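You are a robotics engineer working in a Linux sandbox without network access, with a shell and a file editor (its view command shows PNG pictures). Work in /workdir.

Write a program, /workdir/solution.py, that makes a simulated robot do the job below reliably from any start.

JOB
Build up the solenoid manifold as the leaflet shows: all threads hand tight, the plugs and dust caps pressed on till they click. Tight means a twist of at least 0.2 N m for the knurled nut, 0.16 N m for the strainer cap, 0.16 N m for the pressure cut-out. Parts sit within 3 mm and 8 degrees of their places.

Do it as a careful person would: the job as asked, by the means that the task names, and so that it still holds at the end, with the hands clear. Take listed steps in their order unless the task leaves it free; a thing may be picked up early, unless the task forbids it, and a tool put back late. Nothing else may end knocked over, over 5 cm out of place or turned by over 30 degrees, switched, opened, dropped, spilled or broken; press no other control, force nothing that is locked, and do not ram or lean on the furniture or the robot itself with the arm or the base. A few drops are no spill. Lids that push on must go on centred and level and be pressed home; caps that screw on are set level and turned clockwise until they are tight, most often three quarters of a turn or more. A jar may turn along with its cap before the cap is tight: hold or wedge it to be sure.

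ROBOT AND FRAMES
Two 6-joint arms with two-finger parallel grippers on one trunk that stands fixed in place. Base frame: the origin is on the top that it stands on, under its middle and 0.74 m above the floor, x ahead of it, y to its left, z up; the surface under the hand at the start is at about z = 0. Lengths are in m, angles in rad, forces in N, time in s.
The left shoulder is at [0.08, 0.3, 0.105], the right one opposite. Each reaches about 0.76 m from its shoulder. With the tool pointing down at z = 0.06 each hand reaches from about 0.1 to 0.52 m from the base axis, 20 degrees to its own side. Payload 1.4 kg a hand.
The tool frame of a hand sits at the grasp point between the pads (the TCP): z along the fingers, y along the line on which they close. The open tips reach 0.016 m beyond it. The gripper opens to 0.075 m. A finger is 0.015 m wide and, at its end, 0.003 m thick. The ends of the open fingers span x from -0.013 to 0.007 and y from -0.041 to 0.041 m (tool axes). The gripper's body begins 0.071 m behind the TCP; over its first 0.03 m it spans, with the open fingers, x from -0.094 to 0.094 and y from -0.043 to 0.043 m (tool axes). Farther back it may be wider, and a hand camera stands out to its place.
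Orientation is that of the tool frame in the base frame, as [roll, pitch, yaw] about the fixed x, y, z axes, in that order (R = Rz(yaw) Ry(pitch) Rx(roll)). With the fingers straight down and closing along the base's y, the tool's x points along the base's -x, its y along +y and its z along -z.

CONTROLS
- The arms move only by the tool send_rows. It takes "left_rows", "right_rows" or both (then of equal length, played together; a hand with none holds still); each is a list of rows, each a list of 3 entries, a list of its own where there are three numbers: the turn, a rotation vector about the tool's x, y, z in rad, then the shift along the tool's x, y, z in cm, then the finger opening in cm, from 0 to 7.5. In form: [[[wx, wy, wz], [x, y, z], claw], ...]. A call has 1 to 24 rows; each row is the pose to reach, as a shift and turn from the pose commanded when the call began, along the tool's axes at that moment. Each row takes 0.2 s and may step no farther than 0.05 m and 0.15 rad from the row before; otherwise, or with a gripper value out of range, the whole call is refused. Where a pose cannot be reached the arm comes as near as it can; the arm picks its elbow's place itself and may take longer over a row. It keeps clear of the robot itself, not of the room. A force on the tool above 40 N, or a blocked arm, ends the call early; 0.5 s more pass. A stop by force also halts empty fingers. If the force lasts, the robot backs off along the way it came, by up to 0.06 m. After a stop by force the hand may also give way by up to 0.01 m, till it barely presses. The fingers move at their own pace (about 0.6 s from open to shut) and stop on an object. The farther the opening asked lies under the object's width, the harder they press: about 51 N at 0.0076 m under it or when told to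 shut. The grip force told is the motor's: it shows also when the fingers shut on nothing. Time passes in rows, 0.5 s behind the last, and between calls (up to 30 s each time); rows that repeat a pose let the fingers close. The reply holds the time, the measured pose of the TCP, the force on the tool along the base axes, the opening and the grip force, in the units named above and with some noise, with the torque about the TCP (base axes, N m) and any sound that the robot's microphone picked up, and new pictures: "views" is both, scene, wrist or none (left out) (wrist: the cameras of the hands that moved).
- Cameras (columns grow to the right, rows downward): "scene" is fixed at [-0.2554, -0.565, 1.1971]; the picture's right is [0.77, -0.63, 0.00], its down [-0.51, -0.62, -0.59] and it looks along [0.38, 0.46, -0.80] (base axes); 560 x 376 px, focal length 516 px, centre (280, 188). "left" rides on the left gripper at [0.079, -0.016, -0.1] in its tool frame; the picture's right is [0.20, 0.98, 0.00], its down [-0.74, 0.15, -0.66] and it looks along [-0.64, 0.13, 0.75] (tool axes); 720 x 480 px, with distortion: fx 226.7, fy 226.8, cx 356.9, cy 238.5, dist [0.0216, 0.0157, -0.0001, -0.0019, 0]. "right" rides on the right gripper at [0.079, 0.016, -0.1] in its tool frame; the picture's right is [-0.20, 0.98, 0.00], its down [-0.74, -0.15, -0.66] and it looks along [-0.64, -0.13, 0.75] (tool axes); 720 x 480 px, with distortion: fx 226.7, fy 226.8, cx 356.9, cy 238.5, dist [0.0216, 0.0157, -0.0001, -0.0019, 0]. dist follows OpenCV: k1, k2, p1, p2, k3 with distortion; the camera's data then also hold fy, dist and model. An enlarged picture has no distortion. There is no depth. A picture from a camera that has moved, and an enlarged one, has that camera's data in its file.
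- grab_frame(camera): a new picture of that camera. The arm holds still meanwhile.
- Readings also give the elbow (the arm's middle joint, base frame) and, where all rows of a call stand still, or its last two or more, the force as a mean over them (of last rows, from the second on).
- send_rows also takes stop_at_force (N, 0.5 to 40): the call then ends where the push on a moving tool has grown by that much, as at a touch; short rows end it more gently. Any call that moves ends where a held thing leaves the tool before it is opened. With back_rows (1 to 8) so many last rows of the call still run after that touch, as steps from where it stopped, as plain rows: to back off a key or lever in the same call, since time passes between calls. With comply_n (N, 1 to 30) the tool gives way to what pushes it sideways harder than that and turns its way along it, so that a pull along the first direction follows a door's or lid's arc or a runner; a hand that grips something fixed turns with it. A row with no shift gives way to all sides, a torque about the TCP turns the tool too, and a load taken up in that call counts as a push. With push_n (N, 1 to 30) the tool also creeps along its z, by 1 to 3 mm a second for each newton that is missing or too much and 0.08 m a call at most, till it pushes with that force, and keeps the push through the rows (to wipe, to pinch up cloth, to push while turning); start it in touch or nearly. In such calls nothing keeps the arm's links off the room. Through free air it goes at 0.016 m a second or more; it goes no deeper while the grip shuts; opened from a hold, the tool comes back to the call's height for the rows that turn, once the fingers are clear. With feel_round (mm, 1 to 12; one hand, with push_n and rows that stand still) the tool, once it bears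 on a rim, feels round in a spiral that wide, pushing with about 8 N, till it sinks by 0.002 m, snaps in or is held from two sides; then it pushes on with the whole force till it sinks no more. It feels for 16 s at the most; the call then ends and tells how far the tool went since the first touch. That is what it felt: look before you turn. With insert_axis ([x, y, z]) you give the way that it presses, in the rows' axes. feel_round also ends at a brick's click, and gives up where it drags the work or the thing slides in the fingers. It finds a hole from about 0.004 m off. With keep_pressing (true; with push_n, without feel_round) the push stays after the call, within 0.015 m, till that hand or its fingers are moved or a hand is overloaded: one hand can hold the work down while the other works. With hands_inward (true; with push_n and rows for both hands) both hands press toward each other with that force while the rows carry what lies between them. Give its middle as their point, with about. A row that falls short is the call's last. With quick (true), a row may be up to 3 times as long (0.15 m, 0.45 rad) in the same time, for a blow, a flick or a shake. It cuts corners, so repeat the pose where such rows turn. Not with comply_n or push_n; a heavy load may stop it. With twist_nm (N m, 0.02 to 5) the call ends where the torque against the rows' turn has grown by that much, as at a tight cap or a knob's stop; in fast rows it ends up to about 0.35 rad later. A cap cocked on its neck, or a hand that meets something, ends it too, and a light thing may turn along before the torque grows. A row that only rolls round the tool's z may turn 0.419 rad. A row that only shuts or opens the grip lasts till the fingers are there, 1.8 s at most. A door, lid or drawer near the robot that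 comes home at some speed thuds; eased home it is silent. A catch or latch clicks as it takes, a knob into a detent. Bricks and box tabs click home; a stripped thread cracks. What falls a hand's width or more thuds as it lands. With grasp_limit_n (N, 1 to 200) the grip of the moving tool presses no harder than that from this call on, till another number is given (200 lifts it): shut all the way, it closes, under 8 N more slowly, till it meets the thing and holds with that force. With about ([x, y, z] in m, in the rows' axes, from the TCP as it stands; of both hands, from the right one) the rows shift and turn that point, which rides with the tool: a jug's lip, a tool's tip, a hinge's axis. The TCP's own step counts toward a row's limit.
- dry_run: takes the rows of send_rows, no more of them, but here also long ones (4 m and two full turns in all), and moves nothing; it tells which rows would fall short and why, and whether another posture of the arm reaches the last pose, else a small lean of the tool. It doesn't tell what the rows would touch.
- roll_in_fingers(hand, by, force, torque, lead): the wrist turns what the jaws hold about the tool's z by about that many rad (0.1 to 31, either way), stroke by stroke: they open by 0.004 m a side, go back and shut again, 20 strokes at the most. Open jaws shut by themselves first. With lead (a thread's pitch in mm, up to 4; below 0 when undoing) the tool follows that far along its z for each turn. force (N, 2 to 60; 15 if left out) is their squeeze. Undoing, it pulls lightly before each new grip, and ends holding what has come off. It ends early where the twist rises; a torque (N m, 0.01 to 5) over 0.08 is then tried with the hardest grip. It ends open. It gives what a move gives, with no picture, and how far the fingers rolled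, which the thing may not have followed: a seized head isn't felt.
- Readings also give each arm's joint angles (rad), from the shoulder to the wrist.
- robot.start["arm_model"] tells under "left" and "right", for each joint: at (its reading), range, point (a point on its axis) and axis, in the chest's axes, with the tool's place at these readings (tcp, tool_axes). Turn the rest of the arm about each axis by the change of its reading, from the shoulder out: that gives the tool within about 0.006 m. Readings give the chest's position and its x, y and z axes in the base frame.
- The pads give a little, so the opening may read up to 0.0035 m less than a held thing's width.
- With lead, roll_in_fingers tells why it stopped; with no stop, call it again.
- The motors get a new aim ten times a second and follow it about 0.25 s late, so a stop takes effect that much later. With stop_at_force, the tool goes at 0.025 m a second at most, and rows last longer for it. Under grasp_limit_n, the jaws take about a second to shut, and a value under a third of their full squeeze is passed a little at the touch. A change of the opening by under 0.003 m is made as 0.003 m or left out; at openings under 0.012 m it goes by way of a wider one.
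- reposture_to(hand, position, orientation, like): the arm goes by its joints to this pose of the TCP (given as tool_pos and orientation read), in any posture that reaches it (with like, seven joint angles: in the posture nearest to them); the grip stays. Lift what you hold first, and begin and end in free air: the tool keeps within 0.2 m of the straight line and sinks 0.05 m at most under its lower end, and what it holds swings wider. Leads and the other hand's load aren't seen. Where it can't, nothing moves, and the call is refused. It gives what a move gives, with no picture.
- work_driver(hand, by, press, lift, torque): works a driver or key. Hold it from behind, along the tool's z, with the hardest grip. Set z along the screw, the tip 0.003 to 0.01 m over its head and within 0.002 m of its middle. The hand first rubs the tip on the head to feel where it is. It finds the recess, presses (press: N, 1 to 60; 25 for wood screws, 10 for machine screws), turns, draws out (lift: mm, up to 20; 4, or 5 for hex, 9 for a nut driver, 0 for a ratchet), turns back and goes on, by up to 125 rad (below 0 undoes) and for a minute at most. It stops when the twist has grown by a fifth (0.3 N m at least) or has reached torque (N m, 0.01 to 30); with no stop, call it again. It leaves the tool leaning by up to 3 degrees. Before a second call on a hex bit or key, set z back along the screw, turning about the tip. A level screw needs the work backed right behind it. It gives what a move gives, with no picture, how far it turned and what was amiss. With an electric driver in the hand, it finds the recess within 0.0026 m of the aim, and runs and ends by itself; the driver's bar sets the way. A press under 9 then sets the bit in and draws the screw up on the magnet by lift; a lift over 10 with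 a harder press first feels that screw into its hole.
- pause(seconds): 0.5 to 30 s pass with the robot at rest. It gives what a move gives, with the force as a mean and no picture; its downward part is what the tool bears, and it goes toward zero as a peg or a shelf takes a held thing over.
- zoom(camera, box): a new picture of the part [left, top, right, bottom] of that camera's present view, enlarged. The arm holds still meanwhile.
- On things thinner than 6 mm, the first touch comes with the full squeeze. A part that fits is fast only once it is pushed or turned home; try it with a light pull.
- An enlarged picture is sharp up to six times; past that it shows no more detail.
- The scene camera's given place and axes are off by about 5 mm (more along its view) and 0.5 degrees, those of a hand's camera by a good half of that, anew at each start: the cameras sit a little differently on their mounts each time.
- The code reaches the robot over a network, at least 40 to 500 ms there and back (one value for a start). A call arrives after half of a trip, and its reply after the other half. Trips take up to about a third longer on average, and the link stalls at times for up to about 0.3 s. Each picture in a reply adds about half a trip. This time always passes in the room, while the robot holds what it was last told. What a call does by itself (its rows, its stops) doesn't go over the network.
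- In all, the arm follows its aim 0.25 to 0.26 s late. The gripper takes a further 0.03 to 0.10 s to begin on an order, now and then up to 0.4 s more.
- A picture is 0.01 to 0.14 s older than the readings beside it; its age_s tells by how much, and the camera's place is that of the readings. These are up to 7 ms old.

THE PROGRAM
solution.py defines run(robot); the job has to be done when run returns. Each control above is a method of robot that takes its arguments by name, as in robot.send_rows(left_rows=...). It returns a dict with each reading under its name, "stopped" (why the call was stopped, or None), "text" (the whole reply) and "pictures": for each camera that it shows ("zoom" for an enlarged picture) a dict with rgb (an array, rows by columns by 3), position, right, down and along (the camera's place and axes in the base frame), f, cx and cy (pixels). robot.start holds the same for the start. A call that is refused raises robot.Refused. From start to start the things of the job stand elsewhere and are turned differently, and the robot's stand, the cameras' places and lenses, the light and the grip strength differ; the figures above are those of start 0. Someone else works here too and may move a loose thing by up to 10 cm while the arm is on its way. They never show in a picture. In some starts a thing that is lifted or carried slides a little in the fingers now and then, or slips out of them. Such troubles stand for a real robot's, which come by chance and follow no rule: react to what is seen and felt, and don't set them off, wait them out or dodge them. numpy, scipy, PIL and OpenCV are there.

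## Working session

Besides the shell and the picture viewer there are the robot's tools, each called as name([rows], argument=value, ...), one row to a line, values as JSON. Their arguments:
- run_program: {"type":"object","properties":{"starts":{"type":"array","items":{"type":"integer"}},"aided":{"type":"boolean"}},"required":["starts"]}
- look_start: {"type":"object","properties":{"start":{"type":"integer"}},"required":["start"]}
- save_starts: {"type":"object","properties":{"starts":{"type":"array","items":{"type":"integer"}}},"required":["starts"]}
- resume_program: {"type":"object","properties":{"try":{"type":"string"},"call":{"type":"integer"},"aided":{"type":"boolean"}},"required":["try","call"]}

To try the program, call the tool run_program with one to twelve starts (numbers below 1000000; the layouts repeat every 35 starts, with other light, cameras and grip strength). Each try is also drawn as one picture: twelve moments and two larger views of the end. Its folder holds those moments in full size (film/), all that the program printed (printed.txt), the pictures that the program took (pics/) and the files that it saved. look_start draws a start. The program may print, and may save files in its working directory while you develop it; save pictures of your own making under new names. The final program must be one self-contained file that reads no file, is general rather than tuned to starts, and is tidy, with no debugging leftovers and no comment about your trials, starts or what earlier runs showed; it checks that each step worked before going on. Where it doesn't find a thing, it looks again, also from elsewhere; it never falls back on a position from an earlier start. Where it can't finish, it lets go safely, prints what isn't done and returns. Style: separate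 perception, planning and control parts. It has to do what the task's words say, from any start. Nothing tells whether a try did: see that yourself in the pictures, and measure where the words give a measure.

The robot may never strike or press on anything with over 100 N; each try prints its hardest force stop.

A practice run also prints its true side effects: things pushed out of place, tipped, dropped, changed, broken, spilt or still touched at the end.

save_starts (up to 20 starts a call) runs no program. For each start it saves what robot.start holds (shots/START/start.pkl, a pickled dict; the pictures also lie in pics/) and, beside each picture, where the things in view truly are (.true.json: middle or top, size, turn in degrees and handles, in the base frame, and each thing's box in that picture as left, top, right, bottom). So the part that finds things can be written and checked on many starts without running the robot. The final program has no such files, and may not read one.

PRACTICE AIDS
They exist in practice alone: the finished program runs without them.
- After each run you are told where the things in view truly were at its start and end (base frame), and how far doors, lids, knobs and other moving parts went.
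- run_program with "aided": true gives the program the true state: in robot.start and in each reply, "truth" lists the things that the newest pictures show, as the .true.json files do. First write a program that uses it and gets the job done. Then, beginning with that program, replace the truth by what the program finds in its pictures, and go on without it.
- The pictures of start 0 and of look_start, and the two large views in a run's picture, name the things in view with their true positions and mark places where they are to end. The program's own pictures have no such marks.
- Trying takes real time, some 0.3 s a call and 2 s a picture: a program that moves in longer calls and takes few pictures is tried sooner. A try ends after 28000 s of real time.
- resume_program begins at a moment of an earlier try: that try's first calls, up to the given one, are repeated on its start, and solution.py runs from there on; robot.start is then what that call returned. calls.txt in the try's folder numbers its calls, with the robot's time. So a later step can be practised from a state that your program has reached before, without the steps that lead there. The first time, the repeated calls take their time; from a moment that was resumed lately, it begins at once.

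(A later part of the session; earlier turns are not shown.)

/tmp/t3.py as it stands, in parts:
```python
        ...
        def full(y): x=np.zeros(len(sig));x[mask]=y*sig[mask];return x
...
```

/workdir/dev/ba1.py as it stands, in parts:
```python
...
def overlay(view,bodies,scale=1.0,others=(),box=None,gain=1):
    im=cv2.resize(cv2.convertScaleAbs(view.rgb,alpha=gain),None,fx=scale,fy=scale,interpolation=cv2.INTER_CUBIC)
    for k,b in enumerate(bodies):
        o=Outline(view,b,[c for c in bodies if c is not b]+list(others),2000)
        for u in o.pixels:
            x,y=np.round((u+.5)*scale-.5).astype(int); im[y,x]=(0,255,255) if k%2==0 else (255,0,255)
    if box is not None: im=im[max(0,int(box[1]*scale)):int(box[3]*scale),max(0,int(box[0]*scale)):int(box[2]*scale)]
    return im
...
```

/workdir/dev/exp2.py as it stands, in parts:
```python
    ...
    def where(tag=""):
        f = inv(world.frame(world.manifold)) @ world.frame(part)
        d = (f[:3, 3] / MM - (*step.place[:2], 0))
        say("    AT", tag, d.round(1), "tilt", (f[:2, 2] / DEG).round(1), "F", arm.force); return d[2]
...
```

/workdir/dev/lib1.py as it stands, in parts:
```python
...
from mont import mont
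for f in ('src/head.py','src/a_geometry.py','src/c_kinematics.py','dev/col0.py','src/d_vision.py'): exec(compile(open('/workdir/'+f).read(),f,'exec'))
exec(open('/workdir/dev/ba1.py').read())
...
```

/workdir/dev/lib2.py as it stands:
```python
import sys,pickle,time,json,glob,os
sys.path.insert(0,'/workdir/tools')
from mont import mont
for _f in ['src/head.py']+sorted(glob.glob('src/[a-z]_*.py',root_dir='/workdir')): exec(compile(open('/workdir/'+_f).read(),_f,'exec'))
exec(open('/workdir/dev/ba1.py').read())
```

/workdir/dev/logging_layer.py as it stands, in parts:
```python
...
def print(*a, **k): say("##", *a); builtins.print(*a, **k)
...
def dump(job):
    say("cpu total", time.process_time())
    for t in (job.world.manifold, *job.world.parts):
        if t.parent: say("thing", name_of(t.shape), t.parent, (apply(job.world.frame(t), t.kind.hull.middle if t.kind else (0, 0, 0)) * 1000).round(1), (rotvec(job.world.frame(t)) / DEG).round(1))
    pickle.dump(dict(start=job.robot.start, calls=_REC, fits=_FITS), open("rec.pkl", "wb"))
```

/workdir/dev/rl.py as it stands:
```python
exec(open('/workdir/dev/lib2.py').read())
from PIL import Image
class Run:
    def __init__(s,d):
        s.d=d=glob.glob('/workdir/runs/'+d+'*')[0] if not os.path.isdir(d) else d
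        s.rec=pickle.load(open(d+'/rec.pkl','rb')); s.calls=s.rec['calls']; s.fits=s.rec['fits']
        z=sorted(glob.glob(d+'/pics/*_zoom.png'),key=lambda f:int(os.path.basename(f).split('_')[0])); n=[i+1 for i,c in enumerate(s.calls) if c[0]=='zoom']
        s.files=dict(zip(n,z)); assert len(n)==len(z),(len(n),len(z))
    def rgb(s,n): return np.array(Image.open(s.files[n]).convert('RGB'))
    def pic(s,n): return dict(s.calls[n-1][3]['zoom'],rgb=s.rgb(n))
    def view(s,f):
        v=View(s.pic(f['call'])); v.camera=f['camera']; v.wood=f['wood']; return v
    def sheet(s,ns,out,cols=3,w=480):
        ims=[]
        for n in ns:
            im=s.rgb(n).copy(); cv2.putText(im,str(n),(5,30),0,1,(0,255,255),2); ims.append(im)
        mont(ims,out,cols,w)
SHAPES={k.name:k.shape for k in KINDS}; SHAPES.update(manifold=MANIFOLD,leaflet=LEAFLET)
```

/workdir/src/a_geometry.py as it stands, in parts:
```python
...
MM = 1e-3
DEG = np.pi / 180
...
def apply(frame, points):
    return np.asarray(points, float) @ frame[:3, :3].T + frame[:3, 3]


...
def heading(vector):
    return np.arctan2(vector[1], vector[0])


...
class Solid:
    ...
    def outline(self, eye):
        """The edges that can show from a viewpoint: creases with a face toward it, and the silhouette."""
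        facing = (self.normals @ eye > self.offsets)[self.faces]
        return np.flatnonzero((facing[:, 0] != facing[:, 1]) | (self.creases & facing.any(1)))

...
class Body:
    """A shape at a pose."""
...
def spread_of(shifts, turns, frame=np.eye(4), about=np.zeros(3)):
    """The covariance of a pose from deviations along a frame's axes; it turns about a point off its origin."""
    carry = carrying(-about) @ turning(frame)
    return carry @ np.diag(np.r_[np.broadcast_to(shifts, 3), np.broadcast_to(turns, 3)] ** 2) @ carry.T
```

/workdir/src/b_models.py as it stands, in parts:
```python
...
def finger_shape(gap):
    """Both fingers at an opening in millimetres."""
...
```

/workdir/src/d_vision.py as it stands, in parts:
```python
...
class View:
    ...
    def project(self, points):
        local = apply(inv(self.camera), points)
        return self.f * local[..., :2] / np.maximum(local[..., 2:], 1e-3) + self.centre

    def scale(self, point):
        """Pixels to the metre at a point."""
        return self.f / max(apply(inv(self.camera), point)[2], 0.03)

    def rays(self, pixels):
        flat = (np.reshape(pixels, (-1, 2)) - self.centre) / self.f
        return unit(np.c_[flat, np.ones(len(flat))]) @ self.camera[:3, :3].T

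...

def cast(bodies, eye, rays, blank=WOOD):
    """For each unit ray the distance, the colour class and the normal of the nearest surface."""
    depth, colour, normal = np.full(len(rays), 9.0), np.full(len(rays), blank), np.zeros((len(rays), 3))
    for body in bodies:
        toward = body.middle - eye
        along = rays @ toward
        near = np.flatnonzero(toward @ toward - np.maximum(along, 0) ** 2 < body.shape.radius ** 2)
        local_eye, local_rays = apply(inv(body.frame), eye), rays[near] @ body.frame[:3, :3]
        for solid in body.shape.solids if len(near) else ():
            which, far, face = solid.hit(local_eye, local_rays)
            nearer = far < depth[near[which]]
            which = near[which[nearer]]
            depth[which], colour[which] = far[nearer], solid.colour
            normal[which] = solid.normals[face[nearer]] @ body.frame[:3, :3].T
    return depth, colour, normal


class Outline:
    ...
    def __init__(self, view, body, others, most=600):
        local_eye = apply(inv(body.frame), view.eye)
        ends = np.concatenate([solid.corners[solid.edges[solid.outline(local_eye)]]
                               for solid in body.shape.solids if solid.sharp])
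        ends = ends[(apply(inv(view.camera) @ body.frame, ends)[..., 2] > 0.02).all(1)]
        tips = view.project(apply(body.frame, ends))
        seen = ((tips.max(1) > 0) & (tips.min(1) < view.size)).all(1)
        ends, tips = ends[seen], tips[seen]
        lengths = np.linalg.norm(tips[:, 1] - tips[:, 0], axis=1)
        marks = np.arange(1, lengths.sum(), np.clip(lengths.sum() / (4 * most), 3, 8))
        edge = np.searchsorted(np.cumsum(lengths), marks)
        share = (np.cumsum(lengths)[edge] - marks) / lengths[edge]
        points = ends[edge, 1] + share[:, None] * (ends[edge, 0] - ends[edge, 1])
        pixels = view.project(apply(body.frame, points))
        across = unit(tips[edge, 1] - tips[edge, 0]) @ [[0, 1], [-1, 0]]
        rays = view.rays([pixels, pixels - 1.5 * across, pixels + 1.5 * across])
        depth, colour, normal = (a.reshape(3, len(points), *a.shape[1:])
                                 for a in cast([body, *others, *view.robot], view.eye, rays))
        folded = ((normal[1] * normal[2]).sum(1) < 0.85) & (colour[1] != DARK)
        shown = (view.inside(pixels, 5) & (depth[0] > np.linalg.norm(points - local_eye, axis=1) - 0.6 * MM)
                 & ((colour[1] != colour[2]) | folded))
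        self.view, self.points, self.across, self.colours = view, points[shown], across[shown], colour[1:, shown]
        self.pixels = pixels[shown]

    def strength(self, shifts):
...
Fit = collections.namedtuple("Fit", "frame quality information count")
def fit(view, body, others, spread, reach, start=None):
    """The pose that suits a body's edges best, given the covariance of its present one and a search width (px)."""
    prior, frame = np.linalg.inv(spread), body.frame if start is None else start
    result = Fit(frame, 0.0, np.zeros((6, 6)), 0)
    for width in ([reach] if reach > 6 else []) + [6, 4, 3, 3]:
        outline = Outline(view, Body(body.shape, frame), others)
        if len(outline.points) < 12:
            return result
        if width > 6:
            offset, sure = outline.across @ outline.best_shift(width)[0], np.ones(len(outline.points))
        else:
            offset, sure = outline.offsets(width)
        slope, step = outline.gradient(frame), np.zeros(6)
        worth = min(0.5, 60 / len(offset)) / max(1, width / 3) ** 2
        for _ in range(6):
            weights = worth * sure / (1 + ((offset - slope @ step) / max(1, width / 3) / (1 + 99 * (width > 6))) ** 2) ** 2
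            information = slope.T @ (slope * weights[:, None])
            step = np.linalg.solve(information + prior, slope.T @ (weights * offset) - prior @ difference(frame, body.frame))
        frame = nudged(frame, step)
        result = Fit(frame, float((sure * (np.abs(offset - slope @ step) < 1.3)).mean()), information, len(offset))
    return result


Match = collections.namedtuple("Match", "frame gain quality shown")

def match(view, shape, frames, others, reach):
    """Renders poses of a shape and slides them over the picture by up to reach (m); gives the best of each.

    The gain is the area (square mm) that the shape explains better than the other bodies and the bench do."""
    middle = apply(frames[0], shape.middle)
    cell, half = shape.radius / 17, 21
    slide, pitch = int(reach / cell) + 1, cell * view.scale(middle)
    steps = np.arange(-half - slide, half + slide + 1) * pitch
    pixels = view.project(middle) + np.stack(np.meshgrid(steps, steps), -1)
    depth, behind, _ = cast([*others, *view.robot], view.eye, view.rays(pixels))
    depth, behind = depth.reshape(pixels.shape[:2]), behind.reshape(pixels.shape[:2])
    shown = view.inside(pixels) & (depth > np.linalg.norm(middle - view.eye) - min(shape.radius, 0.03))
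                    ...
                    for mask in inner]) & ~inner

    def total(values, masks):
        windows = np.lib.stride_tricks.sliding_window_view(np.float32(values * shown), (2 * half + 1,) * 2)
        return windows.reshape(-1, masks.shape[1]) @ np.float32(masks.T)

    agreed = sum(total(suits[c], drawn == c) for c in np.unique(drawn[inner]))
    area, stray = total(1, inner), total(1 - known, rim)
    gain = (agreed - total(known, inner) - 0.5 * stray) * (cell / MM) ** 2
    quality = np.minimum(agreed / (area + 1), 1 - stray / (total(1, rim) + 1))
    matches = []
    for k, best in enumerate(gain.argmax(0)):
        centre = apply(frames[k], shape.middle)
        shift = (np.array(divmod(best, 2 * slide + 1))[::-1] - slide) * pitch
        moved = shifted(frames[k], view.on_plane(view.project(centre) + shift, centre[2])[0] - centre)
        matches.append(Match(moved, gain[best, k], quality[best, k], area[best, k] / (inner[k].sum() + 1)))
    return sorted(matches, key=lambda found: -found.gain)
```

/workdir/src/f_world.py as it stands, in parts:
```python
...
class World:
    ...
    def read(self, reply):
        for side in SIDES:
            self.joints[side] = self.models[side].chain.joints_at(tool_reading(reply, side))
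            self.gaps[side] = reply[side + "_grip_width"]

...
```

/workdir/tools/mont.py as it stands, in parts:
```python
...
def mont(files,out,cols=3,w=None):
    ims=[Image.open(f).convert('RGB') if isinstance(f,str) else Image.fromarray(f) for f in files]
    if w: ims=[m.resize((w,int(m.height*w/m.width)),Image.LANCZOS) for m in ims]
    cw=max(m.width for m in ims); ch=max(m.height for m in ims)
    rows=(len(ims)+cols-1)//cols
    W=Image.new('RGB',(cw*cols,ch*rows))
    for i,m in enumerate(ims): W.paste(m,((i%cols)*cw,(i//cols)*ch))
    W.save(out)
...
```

```bash
cd /workdir && python3 - <<'P'
p='src/d_vision.py'; s=open(p).read()
def rep(a,b,n=1):
    global s
    assert s.count(a)>=1,a
    s=s.replace(a,b)
rep('''def cast(bodies, eye, rays, blank=WOOD):
    """For each unit ray the distance, the colour class and the normal of the nearest surface."""
    depth, colour, normal = np.full(len(rays), 9.0), np.full(len(rays), blank), np.zeros((len(rays), 3))
''','''def cast(bodies, eye, rays, blank=WOOD):
    """For each unit ray the distance, the colour class and the normal of the nearest surface."""
    depth, normal = np.full(len(rays), 9.0), np.zeros((len(rays), 3))
    colour = np.where((rays[:, 2] > -0.05) & (blank == WOOD), ANY, blank)
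''')
rep('''        self.pixels = pixels[shown]
''','''        self.pixels, self.weights = pixels[shown], np.where(colour[1] != colour[2], 1, 0.2)[shown]
''')
rep('''        result = Fit(frame, float((sure * (np.abs(offset - slope @ step) < 1.3)).mean()), information, len(offset))
''','''        quality = np.average(sure * (np.abs(offset - slope @ step) < 1.3), weights=outline.weights)
        result = Fit(frame, quality, information, len(offset))
''')
rep('''Match = collections.namedtuple("Match", "frame gain quality shown")''','''Match = collections.namedtuple("Match", "frame gain odds quality shown")''')
rep('''    The gain is the area (square mm) that the shape explains better than the other bodies and the bench do."""''',
'''    The gain is the area (square mm) that the shape explains better than the other bodies and the bench do; the odds
    are the same as a share of the shape's visible area."""''')
rep('''    gain = (agreed - total(known, inner) - 0.5 * stray) * (cell / MM) ** 2
''','''    better = agreed - total(known, inner)
    gain, odds = (better - 0.5 * stray) * (cell / MM) ** 2, better / (area + 1)
''')
rep('''        matches.append(Match(moved, gain[best, k], quality[best, k], area[best, k] / (inner[k].sum() + 1)))''',
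'''        matches.append(Match(moved, gain[best, k], odds[best, k], quality[best, k], area[best, k] / (inner[k].sum() + 1)))''')
open(p,'w').write(s)
P
cat > dev/refit.py <<'P'
# re-run recorded fits with the present models: quality by kind, held or not
exec(open('/workdir/dev/rl.py').read())
rng=np.random.default_rng(0); out=collections.defaultdict(list)
for name in sys.argv[1:]:
    R=Run(name); last={}
    for f in R.fits: last[f['call'],f['shape']]=f
    for (call,shape),f in last.items():
        if shape in('fingers','leaflet'): continue
        if shape=='manifold' and rng.random()>0.15: continue
        v=R.view(f); b=Body(SHAPES[shape],f['frame'])
        me=min([(np.linalg.norm(T[:3,3]-f['frame'][:3,3]),i) for i,(n,p,T) in enumerate(f['things']) if n==shape])[1]
        others=[Body(SHAPES[n],T) for i,(n,p,T) in enumerate(f['things']) if i!=me]
        M=f['things'][0][2]; others+=[Body(s,M) for s in (HOLDER,BACKGROUND,FLOOR)]
        if f['name']!='scene': v.robot=[Body(finger_shape(round(f['gaps'][f['name']]/MM,1)),f['tools'][f['name']]),Body(PALM,f['tools'][f['name']])]
        sp=spread_of(2*MM,3*DEG); r=fit(v,b,others,sp,6)
        par=f['things'][me][1]; par='held' if par in SIDES else par
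        m=match(v,b.shape,[r.frame],others,0.001)[0] if shape!='manifold' else Match(0,0,0,0,0)
        out[shape,'scene' if f['name']=='scene' else par].append((f['quality'],r.quality,m.odds,m.quality,m.shown,call,name))
for k in sorted(out):
    a=np.array([x[:5] for x in out[k]]); pc=lambda i:' '.join('%.2f'%x for x in np.percentile(a[:,i],[0,20,50]))
    print('%-17s %-8s n%2d old %s new %s odds %s mq %s'%(*k,len(a),pc(0),pc(1),pc(2),pc(3)))
pickle.dump(dict(out),open('/tmp/refit.pkl','wb'))
P
time python3 dev/refit.py 015_start0 015_start1 015_start5
```

```text
blue coil         bench    n 4 old 0.61 0.64 0.68 new 0.64 0.65 0.68 odds 0.75 0.76 0.77 mq 0.83 0.86 0.87
blue coil         held     n 8 old 0.43 0.53 0.67 new 0.48 0.57 0.68 odds 0.03 0.10 0.43 mq 0.83 0.84 0.87
blue coil         manifold n 2 old 0.72 0.72 0.72 new 0.76 0.76 0.77 odds 0.62 0.64 0.66 mq 0.90 0.90 0.91
blue coil         scene    n 3 old 0.69 0.72 0.76 new 0.81 0.83 0.86 odds 0.80 0.83 0.87 mq 0.84 0.86 0.90
blue dust cap     bench    n 2 old 0.70 0.71 0.72 new 0.77 0.77 0.78 odds 0.98 0.98 0.98 mq 0.90 0.90 0.90
blue dust cap     held     n10 old 0.79 0.81 0.84 new 0.84 0.87 0.88 odds 0.62 0.62 0.66 mq 0.90 0.90 0.92
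blue dust cap     manifold n 2 old 0.75 0.75 0.75 new 0.82 0.83 0.84 odds 0.67 0.67 0.67 mq 0.88 0.88 0.89
blue dust cap     scene    n 2 old 0.91 0.91 0.92 new 0.97 0.97 0.97 odds 0.94 0.95 0.95 mq 0.74 0.75 0.76
coil plug         bench    n18 old 0.08 0.48 0.51 new 0.10 0.66 0.70 odds 0.75 0.80 0.84 mq 0.89 0.92 0.93
coil plug         held     n40 old 0.18 0.27 0.33 new 0.33 0.50 0.55 odds -0.34 0.22 0.24 mq 0.37 0.82 0.83
coil plug         manifold n 6 old 0.05 0.06 0.18 new 0.11 0.11 0.28 odds -0.61 -0.58 -0.08 mq 0.32 0.35 0.58
coil plug         scene    n 6 old 0.56 0.62 0.65 new 0.71 0.74 0.86 odds 0.27 0.72 0.74 mq 0.76 0.86 0.91
green coil        bench    n 2 old 0.09 0.22 0.41 new 0.08 0.21 0.40 odds 0.57 0.63 0.70 mq 0.72 0.76 0.81
green coil        held     n 4 old 0.66 0.66 0.67 new 0.64 0.66 0.67 odds 0.30 0.30 0.32 mq 0.88 0.88 0.89
green coil        manifold n 1 old 0.76 0.76 0.76 new 0.73 0.73 0.73 odds 0.65 0.65 0.65 mq 0.91 0.91 0.91
green coil        scene    n 2 old 0.89 0.89 0.89 new 0.88 0.89 0.91 odds 0.87 0.87 0.89 mq 0.91 0.92 0.93
knurled nut       bench    n 5 old 0.39 0.58 0.65 new 0.57 0.60 0.67 odds 0.93 0.94 0.95 mq 0.88 0.91 0.92
knurled nut       held     n30 old 0.58 0.64 0.67 new 0.54 0.60 0.64 odds 0.50 0.59 0.72 mq 0.87 0.92 0.93
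knurled nut       manifold n 5 old 0.60 0.60 0.67 new 0.51 0.62 0.65 odds 0.59 0.64 0.65 mq 0.86 0.86 0.87
knurled nut       scene    n 4 old 0.43 0.61 0.78 new 0.46 0.61 0.78 odds 0.24 0.47 0.76 mq 0.74 0.76 0.82
manifold          bench    n47 old 0.33 0.58 0.68 new 0.51 0.58 0.68 odds 0.00 0.00 0.00 mq 0.00 0.00 0.00
mesh strainer     bench    n 2 old 0.50 0.52 0.54 new 0.74 0.75 0.76 odds 0.41 0.42 0.42 mq 0.91 0.92 0.92
mesh strainer     held     n 8 old 0.77 0.80 0.83 new 0.69 0.71 0.77 odds 0.03 0.13 0.25 mq 0.76 0.86 0.90
mesh strainer     manifold n 2 old 0.51 0.51 0.52 new 0.78 0.78 0.78 odds -0.36 -0.35 -0.35 mq 0.57 0.57 0.58
mesh strainer     scene    n 3 old 0.44 0.51 0.61 new 0.18 0.40 0.72 odds 0.29 0.30 0.32 mq 0.37 0.60 0.93
pressure cut-out  bench    n11 old 0.35 0.40 0.48 new 0.52 0.60 0.70 odds 0.27 0.47 0.55 mq 0.74 0.81 0.91
pressure cut-out  held     n17 old 0.18 0.50 0.58 new 0.25 0.63 0.77 odds 0.10 0.32 0.53 mq 0.73 0.84 0.90
pressure cut-out  manifold n 2 old 0.50 0.51 0.52 new 0.73 0.74 0.74 odds 0.32 0.36 0.42 mq 0.81 0.83 0.85
pressure cut-out  scene    n 3 old 0.66 0.67 0.67 new 0.73 0.74 0.76 odds 0.44 0.54 0.69 mq 0.89 0.89 0.89
red coil          bench    n 2 old 0.73 0.73 0.74 new 0.70 0.70 0.70 odds 0.83 0.84 0.86 mq 0.86 0.87 0.89
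red coil          held     n 8 old 0.54 0.57 0.63 new 0.63 0.66 0.67 odds 0.55 0.57 0.70 mq 0.87 0.87 0.89
red coil          manifold n 2 old 0.77 0.77 0.78 new 0.75 0.76 0.76 odds 0.56 0.60 0.65 mq 0.86 0.87 0.89
red coil          scene    n 2 old 0.73 0.77 0.82 new 0.73 0.77 0.82 odds 0.78 0.81 0.85 mq 0.83 0.84 0.86
red dust cap      bench    n 4 old 0.73 0.73 0.74 new 0.78 0.78 0.78 odds 0.98 0.98 0.98 mq 0.89 0.89 0.89
red dust cap      held     n10 old 0.67 0.74 0.78 new 0.73 0.81 0.84 odds 0.52 0.58 0.61 mq 0.92 0.92 0.92
red dust cap      manifold n 2 old 0.80 0.82 0.84 new 0.83 0.86 0.89 odds 0.55 0.57 0.60 mq 0.86 0.87 0.89
red dust cap      scene    n 3 old 0.66 0.77 0.93 new 0.85 0.90 0.97 odds 0.78 0.85 0.95 mq 0.68 0.70 0.72
seal ring         bench    n12 old 0.09 0.38 0.50 new 0.14 0.57 0.61 odds 0.82 0.85 0.89 mq 0.83 0.92 0.93
seal ring         held     n29 old 0.44 0.61 0.70 new 0.49 0.67 0.74 odds 0.45 0.53 0.58 mq 0.77 0.86 0.91
seal ring         manifold n 7 old 0.79 0.84 0.85 new 0.71 0.72 0.75 odds 0.67 0.68 0.69 mq 0.86 0.91 0.92
seal ring         scene    n 5 old 0.33 0.71 0.82 new 0.23 0.71 0.83 odds 0.59 0.64 0.66 mq 0.41 0.75 0.87
strainer cap      bench    n 4 old 0.75 0.78 0.80 new 0.73 0.74 0.76 odds 0.97 0.97 0.98 mq 0.95 0.95 0.95
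strainer cap      held     n18 old 0.57 0.81 0.83 new 0.68 0.74 0.78 odds 0.40 0.52 0.62 mq 0.92 0.93 0.93
strainer cap      manifold n 3 old 0.72 0.76 0.81 new 0.70 0.73 0.77 odds 0.41 0.50 0.62 mq 0.94 0.94 0.95
strainer cap      scene    n 3 old 0.80 0.84 0.90 new 0.77 0.83 0.92 odds 0.90 0.92 0.94 mq 0.89 0.91 0.93
real	0m28.890s
user	0m36.790s
sys	0m0.555s
```

```bash
cd /workdir && cat > /tmp/a.py <<'P'
exec(open('/workdir/dev/rl.py').read())
out=pickle.load(open('/tmp/refit.pkl','rb')); ims=[]; Rs={}
for k,L in sorted(out.items()):
    for q0,q,odds,mq,sh,call,name in L:
        if (q<0.47 or mq<0.6) and k!=('coil plug','manifold'):
            R=Rs.setdefault(name,None) or Run(name); Rs[name]=R
            f=[f for f in R.fits if f['call']==call and f['shape']==k[0]][-1]; v=R.view(f); b=Body(SHAPES[k[0]],f['frame'])
            c=v.project(b.middle); h=1.7*b.shape.radius*v.scale(b.middle); sc=160/h
            im=cv2.resize(overlay(v,[b],sc,box=(*(c-h),*(c+h))),(320,320)).copy()
            cv2.putText(im,'%s %s q%.2f m%.2f'%(name[-1],call,q,mq),(3,20),0,0.6,(255,255,0),2); cv2.putText(im,' '.join(k),(3,310),0,0.6,(255,255,0),2); ims.append(im)
print(len(ims)); mont(ims[:20],'/tmp/o.png',5,260)
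P
python3 /tmp/a.py
```

```text
63
```

View /tmp/o.png

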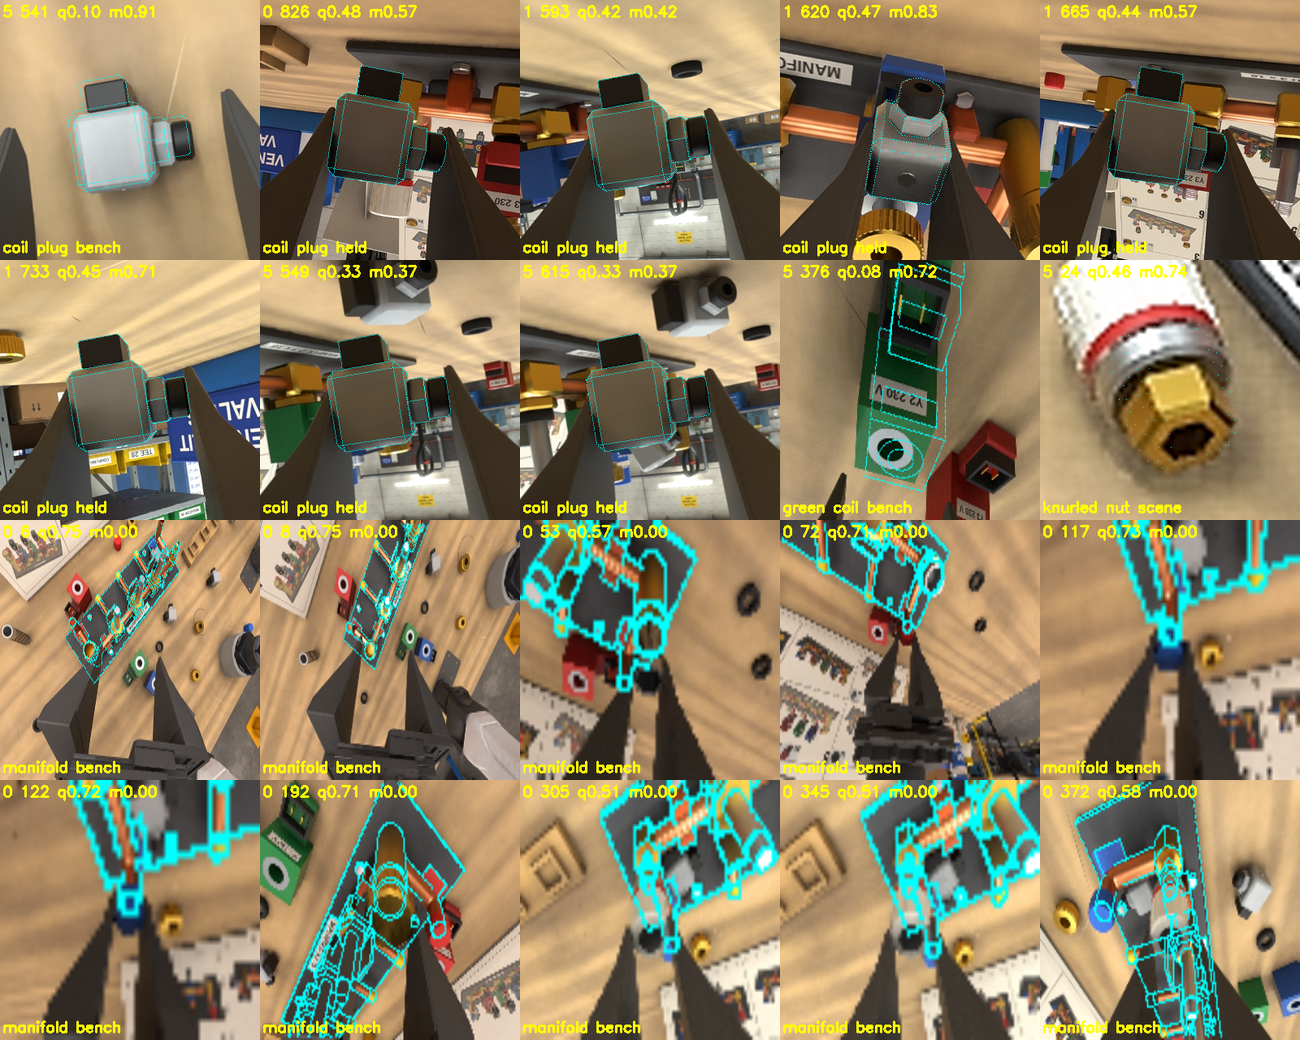

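```bash
cd /workdir && grep -n -A12 -E "^\[37[3-6]" runs/015_start5/log.txt | cut -c1-170 | awk '!s[$0]++' | head -24; echo; grep -n -B9 -A6 -E "^\[541\]" runs/015_start5/log.txt | cut -c1-170
```

```text
1017:[373 627s] send l 13  gap 45.9 g 0.0 F [-3.0, -2.5, -1.4] T [-0.02, 0.01, -0.02]  
1018-    arrive [  3.   2. -10.   9.   1. -10.] cpu 0.1
1019:[374] zoom left
1020-    cand [428. 621.] green coil up [0. 0. 1.] g2013 q0.79 sh0.99
1021-    fit left green coil q0.73 n1203 s87.1 | -7.9 3.1 2.7 0.4 -0.3 0.7
1022-    fit left green coil q0.74 n1201 s3.0 | -1.1 -4.1 2.6 0.4 -0.3 4.1
1023-  plan green coil cpu 0.0 l(0.419 0.637) t-30 o9 c1.1 | l(0.357 0.257) t-29 o4 c2.9
1024-== pick green coil [418.9 641.6   0.1]
1025:[375 630s] send l 6  gap 55.9 g 0.0 F [3.5, 1.5, 0.4] T [-0.02, 0.03, -0.04]  
1026-    arrive [-0.  8. -5.  0. -2. -6.] cpu 0.0
1027:[376] zoom left
1028-    fit left green coil q0.09 n1281 s0.3 | 0.0 -0.4 -0.0 0.0 0.1 0.1
1029-[377 632s] send l 4  gap 55.9 g 0.1 F [-1.2, -0.1, -1.9] T [-0.01, -0.02, -0.08]  
1030-    miss 1.5 -0.9 -0.2 -0.1 0.2 -0.2
1031-[378 633s] send l 3  gap 55.9 g 0.2 F [1.5, 0.2, 1.3] T [-0.04, 0.02, 0.01]  
1032-    miss 0.9 0.6 -0.3 0.0 0.1 -0.0
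1033-[379 635s] send l 5  gap 55.9 g 0.0 F [2.5, 0.5, 0.6] T [-0.04, 0.08, -0.04]  
1034-    miss -0.0 -0.5 0.5 0.0 -0.1 0.2
1035-[380 636s] send l 4  gap 55.9 g 0.0 F [1.8, 0.2, 0.5] T [0.03, 0.01, 0.0]  
1036-    miss -0.3 1.5 2.6 0.3 -0.3 0.1
1037-[381 637s] send l 3  gap 55.9 g 0.0 F [-1.4, -1.0, 0.3] T [0.0, 0.0, 0.02]  
1038-    miss -0.2 0.9 1.8 0.3 -0.3 0.1
1039-[382 638s] send l 3  gap 55.9 g 0.0 F [-1.2, -2.4, 0.6] T [0.04, 0.0, 0.01]  

1440-[538 935s] send r 16  gap 68.0 g 0.0 F [0.6, 0.2, 1.0] T [-0.06, 0.0, 0.01]  
1441-    arrive [ -1.   2. -10.  10.   8.  -5.] cpu 0.1
1442-[539] zoom right
1443-    cand [ 422. -143.] coil plug up [1. 0. 0.] g838 q0.90 sh1.00
1444-    fit right coil plug q0.59 n630 s7.8 | -6.5 -4.1 -2.3 0.0 0.0 -0.2
1445-  plan coil plug cpu 1.9 r(0.416 -0.156) t37 o9 c2.1 | r(0.203 0.164) t-51 o9 c1.3 | l(0.212 0.168) t-7 o9 c0.3 | l(0.321 0.261) t-7 o4 c0.8
1446-== pick coil plug [ 417.6 -126.7   12.6]
1447-[540 938s] send r 2  gap 55.9 g 0.0 F [1.6, 0.9, -0.3] T [-0.02, 0.03, -0.03]  
1448-    arrive [  2.  20. -17.  19.   4.  -8.] cpu 0.0
1449:[541] zoom right
1450-    fit right coil plug q0.08 n610 s0.3 | -0.2 0.0 0.3 0.1 -0.0 0.5
1451-[542 940s] send r 4  gap 55.9 g 0.1 F [0.3, 1.3, 1.0] T [-0.04, 0.04, 0.01]  
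1452-    miss 0.8 0.0 0.1 -0.3 0.3 0.3
1453-[543 941s] send r 5  gap 55.9 g 0.2 F [0.8, -0.2, 1.4] T [-0.05, 0.05, -0.02]  
1454-    miss -1.1 -0.8 -0.2 -0.2 -0.3 0.0
1455-[544 943s] send r 4  gap 55.9 g 0.0 F [-0.7, 0.2, 1.0] T [-0.04, -0.01, -0.04]  
```

```bash
cd /workdir && cat > /tmp/a.py <<'P'
exec(open('/workdir/dev/rl.py').read())
for name in ('015_start0','015_start1','015_start5'):
    R=Run(name); known=[]
    print(name)
    for i,c in enumerate(R.calls):
        T=c[2].get('truth') or []
        if isinstance(T,dict): T=T.get('things',[])
        for t in T:
            if 'foot_top_z' not in t or t['foot_top_z'][0]>0.009 or max(t['size'])>0.08: continue
            p=np.array(t['centre'])
            if not any(n==t['name'] and np.linalg.norm(p-q)<0.0025 and abs((y-t['yaw']+180)%360-180)<3 for n,q,y in known):
                known.append((t['name'],p,t['yaw']))
                if i>30: print('  ',i+1,t['name'],p,t['yaw'],t['tilt'], [ (q,y) for n,q,y in known[:-1] if n==t['name'] and np.linalg.norm(p-q)<0.12][-1:])
R=Run('015_start5')
R.sheet([374,376,539,541],'/tmp/o.png',2,600)
P
python3 /tmp/a.py
```

```text
015_start0
   38 mesh strainer [0.502 0.405 0.024] 156.0 0 [(array([0.502, 0.408, 0.024]), 157.0)]
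   246 pressure cut-out [ 0.228 -0.3    0.013] 66.0 90 [(array([ 0.227, -0.3  ,  0.013]), -18.0)]
   251 pressure cut-out [ 0.399 -0.246  0.018] 155.0 90 []
   252 pressure cut-out [ 0.4   -0.246  0.019] 165.0 90 [(array([ 0.399, -0.246,  0.018]), 155.0)]
   253 pressure cut-out [ 0.401 -0.245  0.017] 172.0 90 [(array([ 0.4  , -0.246,  0.019]), 165.0)]
   254 pressure cut-out [ 0.401 -0.245  0.013] 25.0 90 [(array([ 0.401, -0.245,  0.017]), 172.0)]
   265 pressure cut-out [ 0.401 -0.245  0.013] -76.0 90 [(array([ 0.401, -0.245,  0.013]), 25.0)]
   269 pressure cut-out [ 0.42  -0.185  0.03 ] -89.0 1 [(array([ 0.401, -0.245,  0.013]), -76.0)]
   270 pressure cut-out [ 0.419 -0.183  0.025] -89.0 0 [(array([ 0.42 , -0.185,  0.03 ]), -89.0)]
   281 pressure cut-out [ 0.42  -0.181  0.023] -90.0 0 [(array([ 0.419, -0.183,  0.025]), -89.0)]
   479 valve coil [0.243 0.184 0.02 ] 28.0 180 [(array([0.252, 0.263, 0.02 ]), 174.0)]
   479 valve coil [0.19  0.256 0.02 ] 47.0 0 [(array([0.243, 0.184, 0.02 ]), 28.0)]
   823 coil plug [0.243 0.093 0.013] -92.0 90 [(array([0.244, 0.093, 0.013]), -1.0)]
   827 coil plug [0.19  0.067 0.025] 150.0 0 [(array([0.243, 0.093, 0.013]), -92.0)]
   828 coil plug [0.191 0.066 0.021] 150.0 0 [(array([0.19 , 0.067, 0.025]), 150.0)]
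   829 coil plug [0.191 0.066 0.018] 150.0 0 [(array([0.191, 0.066, 0.021]), 150.0)]
   866 coil plug [0.29  0.233 0.02 ] -91.0 35 []
   867 coil plug [0.283 0.207 0.013] -51.0 90 [(array([0.29 , 0.233, 0.02 ]), -91.0)]
015_start1
   163 pressure cut-out [0.234 0.019 0.013] -116.0 90 [(array([0.235, 0.019, 0.013]), -163.0)]
   167 pressure cut-out [0.228 0.025 0.018] -151.0 90 [(array([0.234, 0.019, 0.013]), -116.0)]
   168 pressure cut-out [0.228 0.026 0.013] -140.0 90 [(array([0.228, 0.025, 0.018]), -151.0)]
   169 pressure cut-out [0.228 0.026 0.013] -60.0 90 [(array([0.228, 0.026, 0.013]), -140.0)]
   180 pressure cut-out [0.229 0.026 0.013] -108.0 90 [(array([0.228, 0.026, 0.013]), -60.0)]
   184 pressure cut-out [0.206 0.091 0.024] 165.0 2 [(array([0.229, 0.026, 0.013]), -108.0)]
   187 pressure cut-out [0.208 0.088 0.024] 165.0 2 [(array([0.206, 0.091, 0.024]), 165.0)]
   574 coil plug [ 0.142 -0.006  0.013] -150.0 90 [(array([ 0.142, -0.005,  0.013]), -18.0)]
   578 coil plug [ 0.147 -0.058  0.019] -121.0 90 [(array([ 0.142, -0.006,  0.013]), -150.0)]
   579 coil plug [ 0.147 -0.057  0.013] -118.0 90 [(array([ 0.147, -0.058,  0.019]), -121.0)]
   580 coil plug [ 0.147 -0.057  0.013] -14.0 90 [(array([ 0.147, -0.057,  0.013]), -118.0)]
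   589 coil plug [ 0.147 -0.057  0.013] -44.0 90 [(array([ 0.147, -0.057,  0.013]), -14.0)]
   594 coil plug [0.166 0.069 0.024] -119.0 0 [(array([ 0.142, -0.006,  0.013]), -150.0)]
   595 coil plug [0.166 0.068 0.021] -119.0 0 [(array([0.166, 0.069, 0.024]), -119.0)]
   597 coil plug [0.168 0.071 0.021] -120.0 0 [(array([0.166, 0.068, 0.021]), -119.0)]
   598 coil plug [0.168 0.072 0.018] -120.0 0 [(array([0.168, 0.071, 0.021]), -120.0)]
   644 coil plug [ 0.316 -0.234  0.013] 100.0 90 [(array([ 0.314, -0.302,  0.013]), -42.0)]
   648 coil plug [0.125 0.069 0.019] 138.0 90 [(array([0.168, 0.072, 0.018]), -120.0)]
   649 coil plug [0.125 0.067 0.016] 126.0 90 [(array([0.125, 0.069, 0.019]), 138.0)]
   650 coil plug [0.125 0.068 0.013] 106.0 91 [(array([0.125, 0.067, 0.016]), 126.0)]
   651 coil plug [0.125 0.068 0.013] -164.0 90 [(array([0.125, 0.068, 0.013]), 106.0)]
   662 coil plug [0.124 0.068 0.013] -27.0 90 [(array([0.125, 0.068, 0.013]), -164.0)]
   666 coil plug [0.167 0.069 0.024] 149.0 1 [(array([0.124, 0.068, 0.013]), -27.0)]
   667 coil plug [0.167 0.07  0.018] 150.0 1 [(array([0.167, 0.069, 0.024]), 149.0)]
   702 coil plug [0.269 0.107 0.014] -99.0 40 [(array([0.167, 0.07 , 0.018]), 150.0)]
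   713 coil plug [ 0.314 -0.301  0.013] -142.0 90 [(array([ 0.316, -0.234,  0.013]), 100.0)]
   717 coil plug [ 0.401 -0.263  0.02 ] 56.0 90 [(array([ 0.314, -0.301,  0.013]), -142.0)]
   718 coil plug [ 0.401 -0.263  0.014] 13.0 90 [(array([ 0.401, -0.263,  0.02 ]), 56.0)]
   719 coil plug [ 0.401 -0.263  0.013] -103.0 90 [(array([ 0.401, -0.263,  0.014]), 13.0)]
   729 coil plug [ 0.405 -0.261  0.013] 97.0 90 [(array([ 0.401, -0.263,  0.013]), -103.0)]
   729 dust cap [ 0.397 -0.188  0.008] 126.0 0 [(array([ 0.4  , -0.187,  0.008]), 125.0)]
   734 coil plug [ 0.4   -0.262  0.023] 122.0 1 [(array([ 0.405, -0.261,  0.013]), 97.0)]
   736 coil plug [ 0.402 -0.263  0.018] 121.0 0 [(array([ 0.4  , -0.262,  0.023]), 122.0)]
015_start5
   229 pressure cut-out [0.278 0.232 0.013] 70.0 90 [(array([0.278, 0.232, 0.013]), -112.0)]
   233 pressure cut-out [0.149 0.045 0.019] 139.0 90 []
   234 pressure cut-out [0.148 0.049 0.015] -110.0 90 [(array([0.149, 0.045, 0.019]), 139.0)]
   235 pressure cut-out [0.149 0.049 0.017] -155.0 90 [(array([0.148, 0.049, 0.015]), -110.0)]
   236 pressure cut-out [0.15  0.049 0.017] -159.0 90 [(array([0.149, 0.049, 0.017]), -155.0)]
   237 pressure cut-out [0.151 0.046 0.019] 161.0 91 [(array([0.15 , 0.049, 0.017]), -159.0)]
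   238 pressure cut-out [0.151 0.047 0.016] 149.0 91 [(array([0.151, 0.046, 0.019]), 161.0)]
   239 pressure cut-out [0.152 0.047 0.013] -61.0 90 [(array([0.151, 0.047, 0.016]), 149.0)]
   291 seal ring [0.226 0.365 0.006] -1.0 3 []
   383 valve coil [0.39  0.628 0.02 ] 7.0 0 [(array([0.321, 0.688, 0.02 ]), -8.0)]
   545 coil plug [ 0.413 -0.136  0.013] -11.0 90 [(array([ 0.339, -0.149,  0.013]), 9.0)]
   550 coil plug [0.19  0.171 0.022] -117.0 1 [(array([0.201, 0.201, 0.013]), -109.0)]
   551 coil plug [0.19  0.17  0.018] -117.0 1 [(array([0.19 , 0.171, 0.022]), -117.0)]
   553 coil plug [0.192 0.174 0.018] -117.0 1 [(array([0.19 , 0.17 , 0.018]), -117.0)]
   564 coil plug [0.202 0.202 0.013] -104.0 90 [(array([0.192, 0.174, 0.018]), -117.0)]
   566 coil plug [0.203 0.198 0.015] -71.0 72 [(array([0.202, 0.202, 0.013]), -104.0)]
   567 coil plug [0.204 0.203 0.013] -108.0 90 [(array([0.203, 0.198, 0.015]), -71.0)]
   597 coil plug [ 0.338 -0.148  0.013] -83.0 90 [(array([ 0.413, -0.136,  0.013]), -11.0)]
   601 coil plug [ 0.39  -0.174  0.02 ] -57.0 90 [(array([ 0.338, -0.148,  0.013]), -83.0)]
   602 coil plug [ 0.39  -0.174  0.013] -23.0 90 [(array([ 0.39 , -0.174,  0.02 ]), -57.0)]
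   603 coil plug [ 0.39  -0.174  0.013] 47.0 90 [(array([ 0.39 , -0.174,  0.013]), -23.0)]
   611 coil plug [ 0.391 -0.174  0.013] -8.0 90 [(array([ 0.39 , -0.174,  0.013]), 47.0)]
   616 coil plug [0.191 0.13  0.019] -117.0 1 [(array([0.204, 0.203, 0.013]), -108.0)]
   618 coil plug [0.192 0.134 0.018] -117.0 1 [(array([0.191, 0.13 , 0.019]), -117.0)]
   653 coil plug [0.284 0.199 0.018] -97.0 12 [(array([0.192, 0.134, 0.018]), -117.0)]
   654 coil plug [0.27  0.201 0.014] -97.0 40 [(array([0.284, 0.199, 0.018]), -97.0)]
```

View /tmp/o.png

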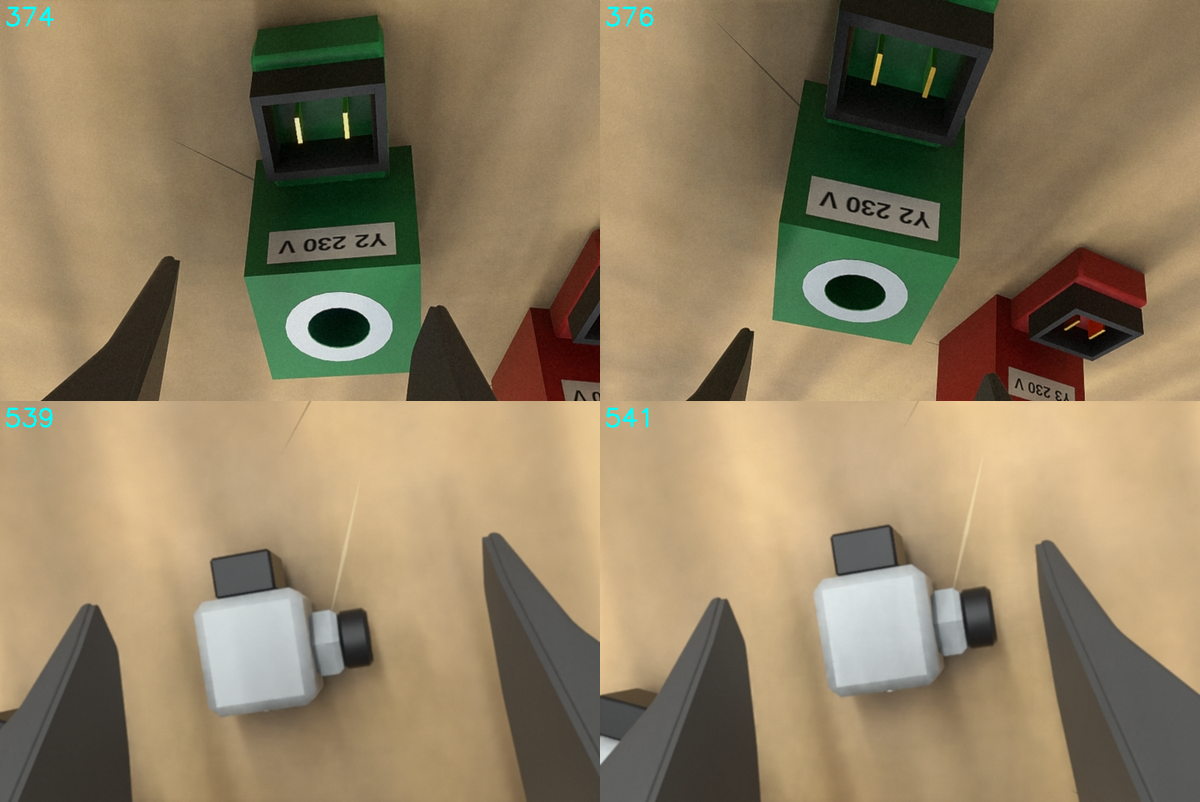

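```bash
cd /workdir && cat > /tmp/a.py <<'P'
exec(open('/workdir/dev/rl.py').read())
R=Run('015_start5')
for n in (374,376,383,539,541):
    T=R.calls[n-1][2].get('truth') or []
    if isinstance(T,dict): T=T.get('things',[])
    print(n,[(t['name'],t['centre'],t['yaw']) for t in T if t['name'] in('valve coil','coil plug')])
    for f in R.fits:
        if f['call']==n:
            S=SHAPES[f['shape']]; print('   fit',f['shape'],apply(f['frame'],S.middle),heading(f['frame'][:3,0])/DEG,'q',f['quality'],'cam',f['camera'][:3,3],'joints',f['joints'])
for f in R.fits:
    if f['shape']=='green coil' and f['call']<380: print(f['call'],f['name'],apply(f['frame'],SHAPES['green coil'].middle),heading(f['frame'][:3,0])/DEG,[ (apply(T,SHAPES[n].middle)) for n,p,T in f['things'] if n=='green coil'])
P
python3 /tmp/a.py; sed -n 1005,1018p runs/015_start5/log.txt | cut -c1-150;  sed -n 1039,1050p runs/015_start5/log.txt | cut -c1-150
```

```text
374 [('valve coil', [0.334, 0.337, 0.076], -97.0), ('valve coil', [0.398, 0.629, 0.02], 5.0), ('valve coil', [0.321, 0.688, 0.02], -8.0), ('coil plug', [0.201, 0.201, 0.013], -109.0), ('coil plug', [0.413, -0.136, 0.013], 31.0), ('coil plug', [0.339, -0.149, 0.013], 9.0)]
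   fit green coil [0.4203 0.6237 0.0226] 4.092343367688271 q 0.7275717854499817 cam [0.4154 0.5053 0.1547] joints [-0.7127  0.8176  0.8477  1.3672  1.7279  0.5629]
   fit green coil [0.4203 0.6238 0.0225] 4.112877955946904 q 0.7396048903465271 cam [0.4154 0.5053 0.1547] joints [-0.7127  0.8176  0.8477  1.3672  1.7279  0.5629]
376 [('valve coil', [0.334, 0.337, 0.076], -97.0), ('valve coil', [0.398, 0.629, 0.02], 5.0), ('valve coil', [0.321, 0.688, 0.02], -8.0), ('coil plug', [0.201, 0.201, 0.013], -109.0), ('coil plug', [0.413, -0.136, 0.013], 31.0), ('coil plug', [0.339, -0.149, 0.013], 9.0)]
   fit green coil [0.4201 0.6248 0.0201] 4.233487647385293 q 0.08841245621442795 cam [0.4459 0.525  0.1171] joints [-0.6966  0.7231  1.0801  1.1282  2.0032  0.8677]
383 [('valve coil', [0.334, 0.337, 0.076], -97.0), ('valve coil', [0.39, 0.628, 0.02], 7.0), ('valve coil', [0.321, 0.688, 0.02], -8.0), ('coil plug', [0.201, 0.201, 0.013], -109.0), ('coil plug', [0.413, -0.136, 0.013], 31.0), ('coil plug', [0.339, -0.149, 0.013], 9.0)]
539 [('valve coil', [0.334, 0.337, 0.076], -97.0), ('valve coil', [0.325, 0.265, 0.068], -96.0), ('valve coil', [0.321, 0.688, 0.02], -8.0), ('coil plug', [0.202, 0.202, 0.013], -110.0), ('coil plug', [0.413, -0.136, 0.013], 31.0), ('coil plug', [0.339, -0.149, 0.013], 9.0)]
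   fit coil plug [ 0.4159 -0.1471  0.0101] -33.88593114828783 q 0.5871931910514832 cam [ 0.4353 -0.1565  0.1894] joints [0.0808 0.2388 2.0463 0.6038 0.9668 2.0366]
541 [('valve coil', [0.334, 0.337, 0.076], -97.0), ('valve coil', [0.325, 0.265, 0.068], -96.0), ('valve coil', [0.321, 0.688, 0.02], -8.0), ('coil plug', [0.202, 0.202, 0.013], -110.0), ('coil plug', [0.413, -0.136, 0.013], 31.0), ('coil plug', [0.339, -0.149, 0.013], 9.0)]
   fit coil plug [ 0.4191 -0.1458  0.0128] -86.00978030261425 q 0.07635525614023209 cam [ 0.4334 -0.1583  0.185 ] joints [0.0724 0.2375 2.0757 0.6    0.9635 2.025 ]
21 scene [0.4209 0.6283 0.0156] 3.906376599199467 [array([0.4152, 0.6254, 0.0201])]
374 left [0.4203 0.6237 0.0226] 4.092343367688271 [array([0.4281, 0.6207, 0.02  ])]
374 left [0.4203 0.6238 0.0225] 4.112877955946904 [array([0.4203, 0.628 , 0.0201])]
376 left [0.4201 0.6248 0.0201] 4.233487647385293 [array([0.42  , 0.6251, 0.0201])]
    AT end [-0.1 -0.2 57.1] tilt [ 0.3 -0.4] F [-0.9  0.9 -2.5]
[369 617s] send l 1  gap 45.9 g 0.1 F [-1.0, 0.3, -0.6] T [-0.06, -0.04, -0.02]  
[370 620s] send l 10  gap 45.9 g 0.0 F [-0.5, 1.1, -0.3] T [-0.04, -0.03, 0.02]  
    miss 0.8 1.7 2.5 0.5 -0.9 0.3
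[371] zoom left
    fit left manifold q0.60 n876 s0.3 | -0.2 -0.1 -0.1 -0.0 0.0 -0.0
    fit left blue coil q0.73 n769 s0.1 | 0.1 0.2 0.4 -0.3 -0.2 0.1
    TRUTH seal ring [0.35, 0.335, 0.052] 130.0 0 [0.048, 0.056]
## seated blue coil [-72.1   0.1  56.2]
  plan green coil cpu 0.0 l(0.427 0.633) t-29 o9 c1.3 | l(0.357 0.257) t-29 o4 c2.9
== inspect green coil [427.1 637.2  -0. ]
[372 624s] send l 14  gap 45.9 g 0.1 F [-3.0, -1.8, -2.7] T [0.01, 0.06, -0.03]  
[373 627s] send l 13  gap 45.9 g 0.0 F [-3.0, -2.5, -1.4] T [-0.02, 0.01, -0.02]  
    arrive [  3.   2. -10.   9.   1. -10.] cpu 0.1
[382 638s] send l 3  gap 55.9 g 0.0 F [-1.2, -2.4, 0.6] T [0.04, 0.0, 0.01]  
    miss 0.0 0.3 0.1 -0.0 -0.1 0.2
[383 640s] send l 2 {'grasp_limit_n': 30} gap 37.8 g 25.8 F [-0.9, -1.0, 1.0] T [0.01, -0.12, -0.01]  
[384 642s] send l 5  gap 37.8 g 26.0 F [-1.8, -1.0, -2.5] T [0.04, -0.01, -0.02]  
    miss -4.3 -2.6 -11.9 -1.4 1.4 0.0
  plan green coil cpu 0.0 l(0.358 0.257) t-29 o4 c2.9
== fit_on green coil
[385 646s] send l 19  gap 37.8 g 26.1 F [1.7, 0.3, 0.4] T [0.01, 0.06, -0.02]  
    arrive [-3. 16. -5. 15.  5.  3.] cpu 0.2
[386] zoom left
    fit left manifold q0.65 n1030 s2.8 | -1.4 -0.5 -0.4 0.0 0.1 -0.1
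[387] zoom left
```

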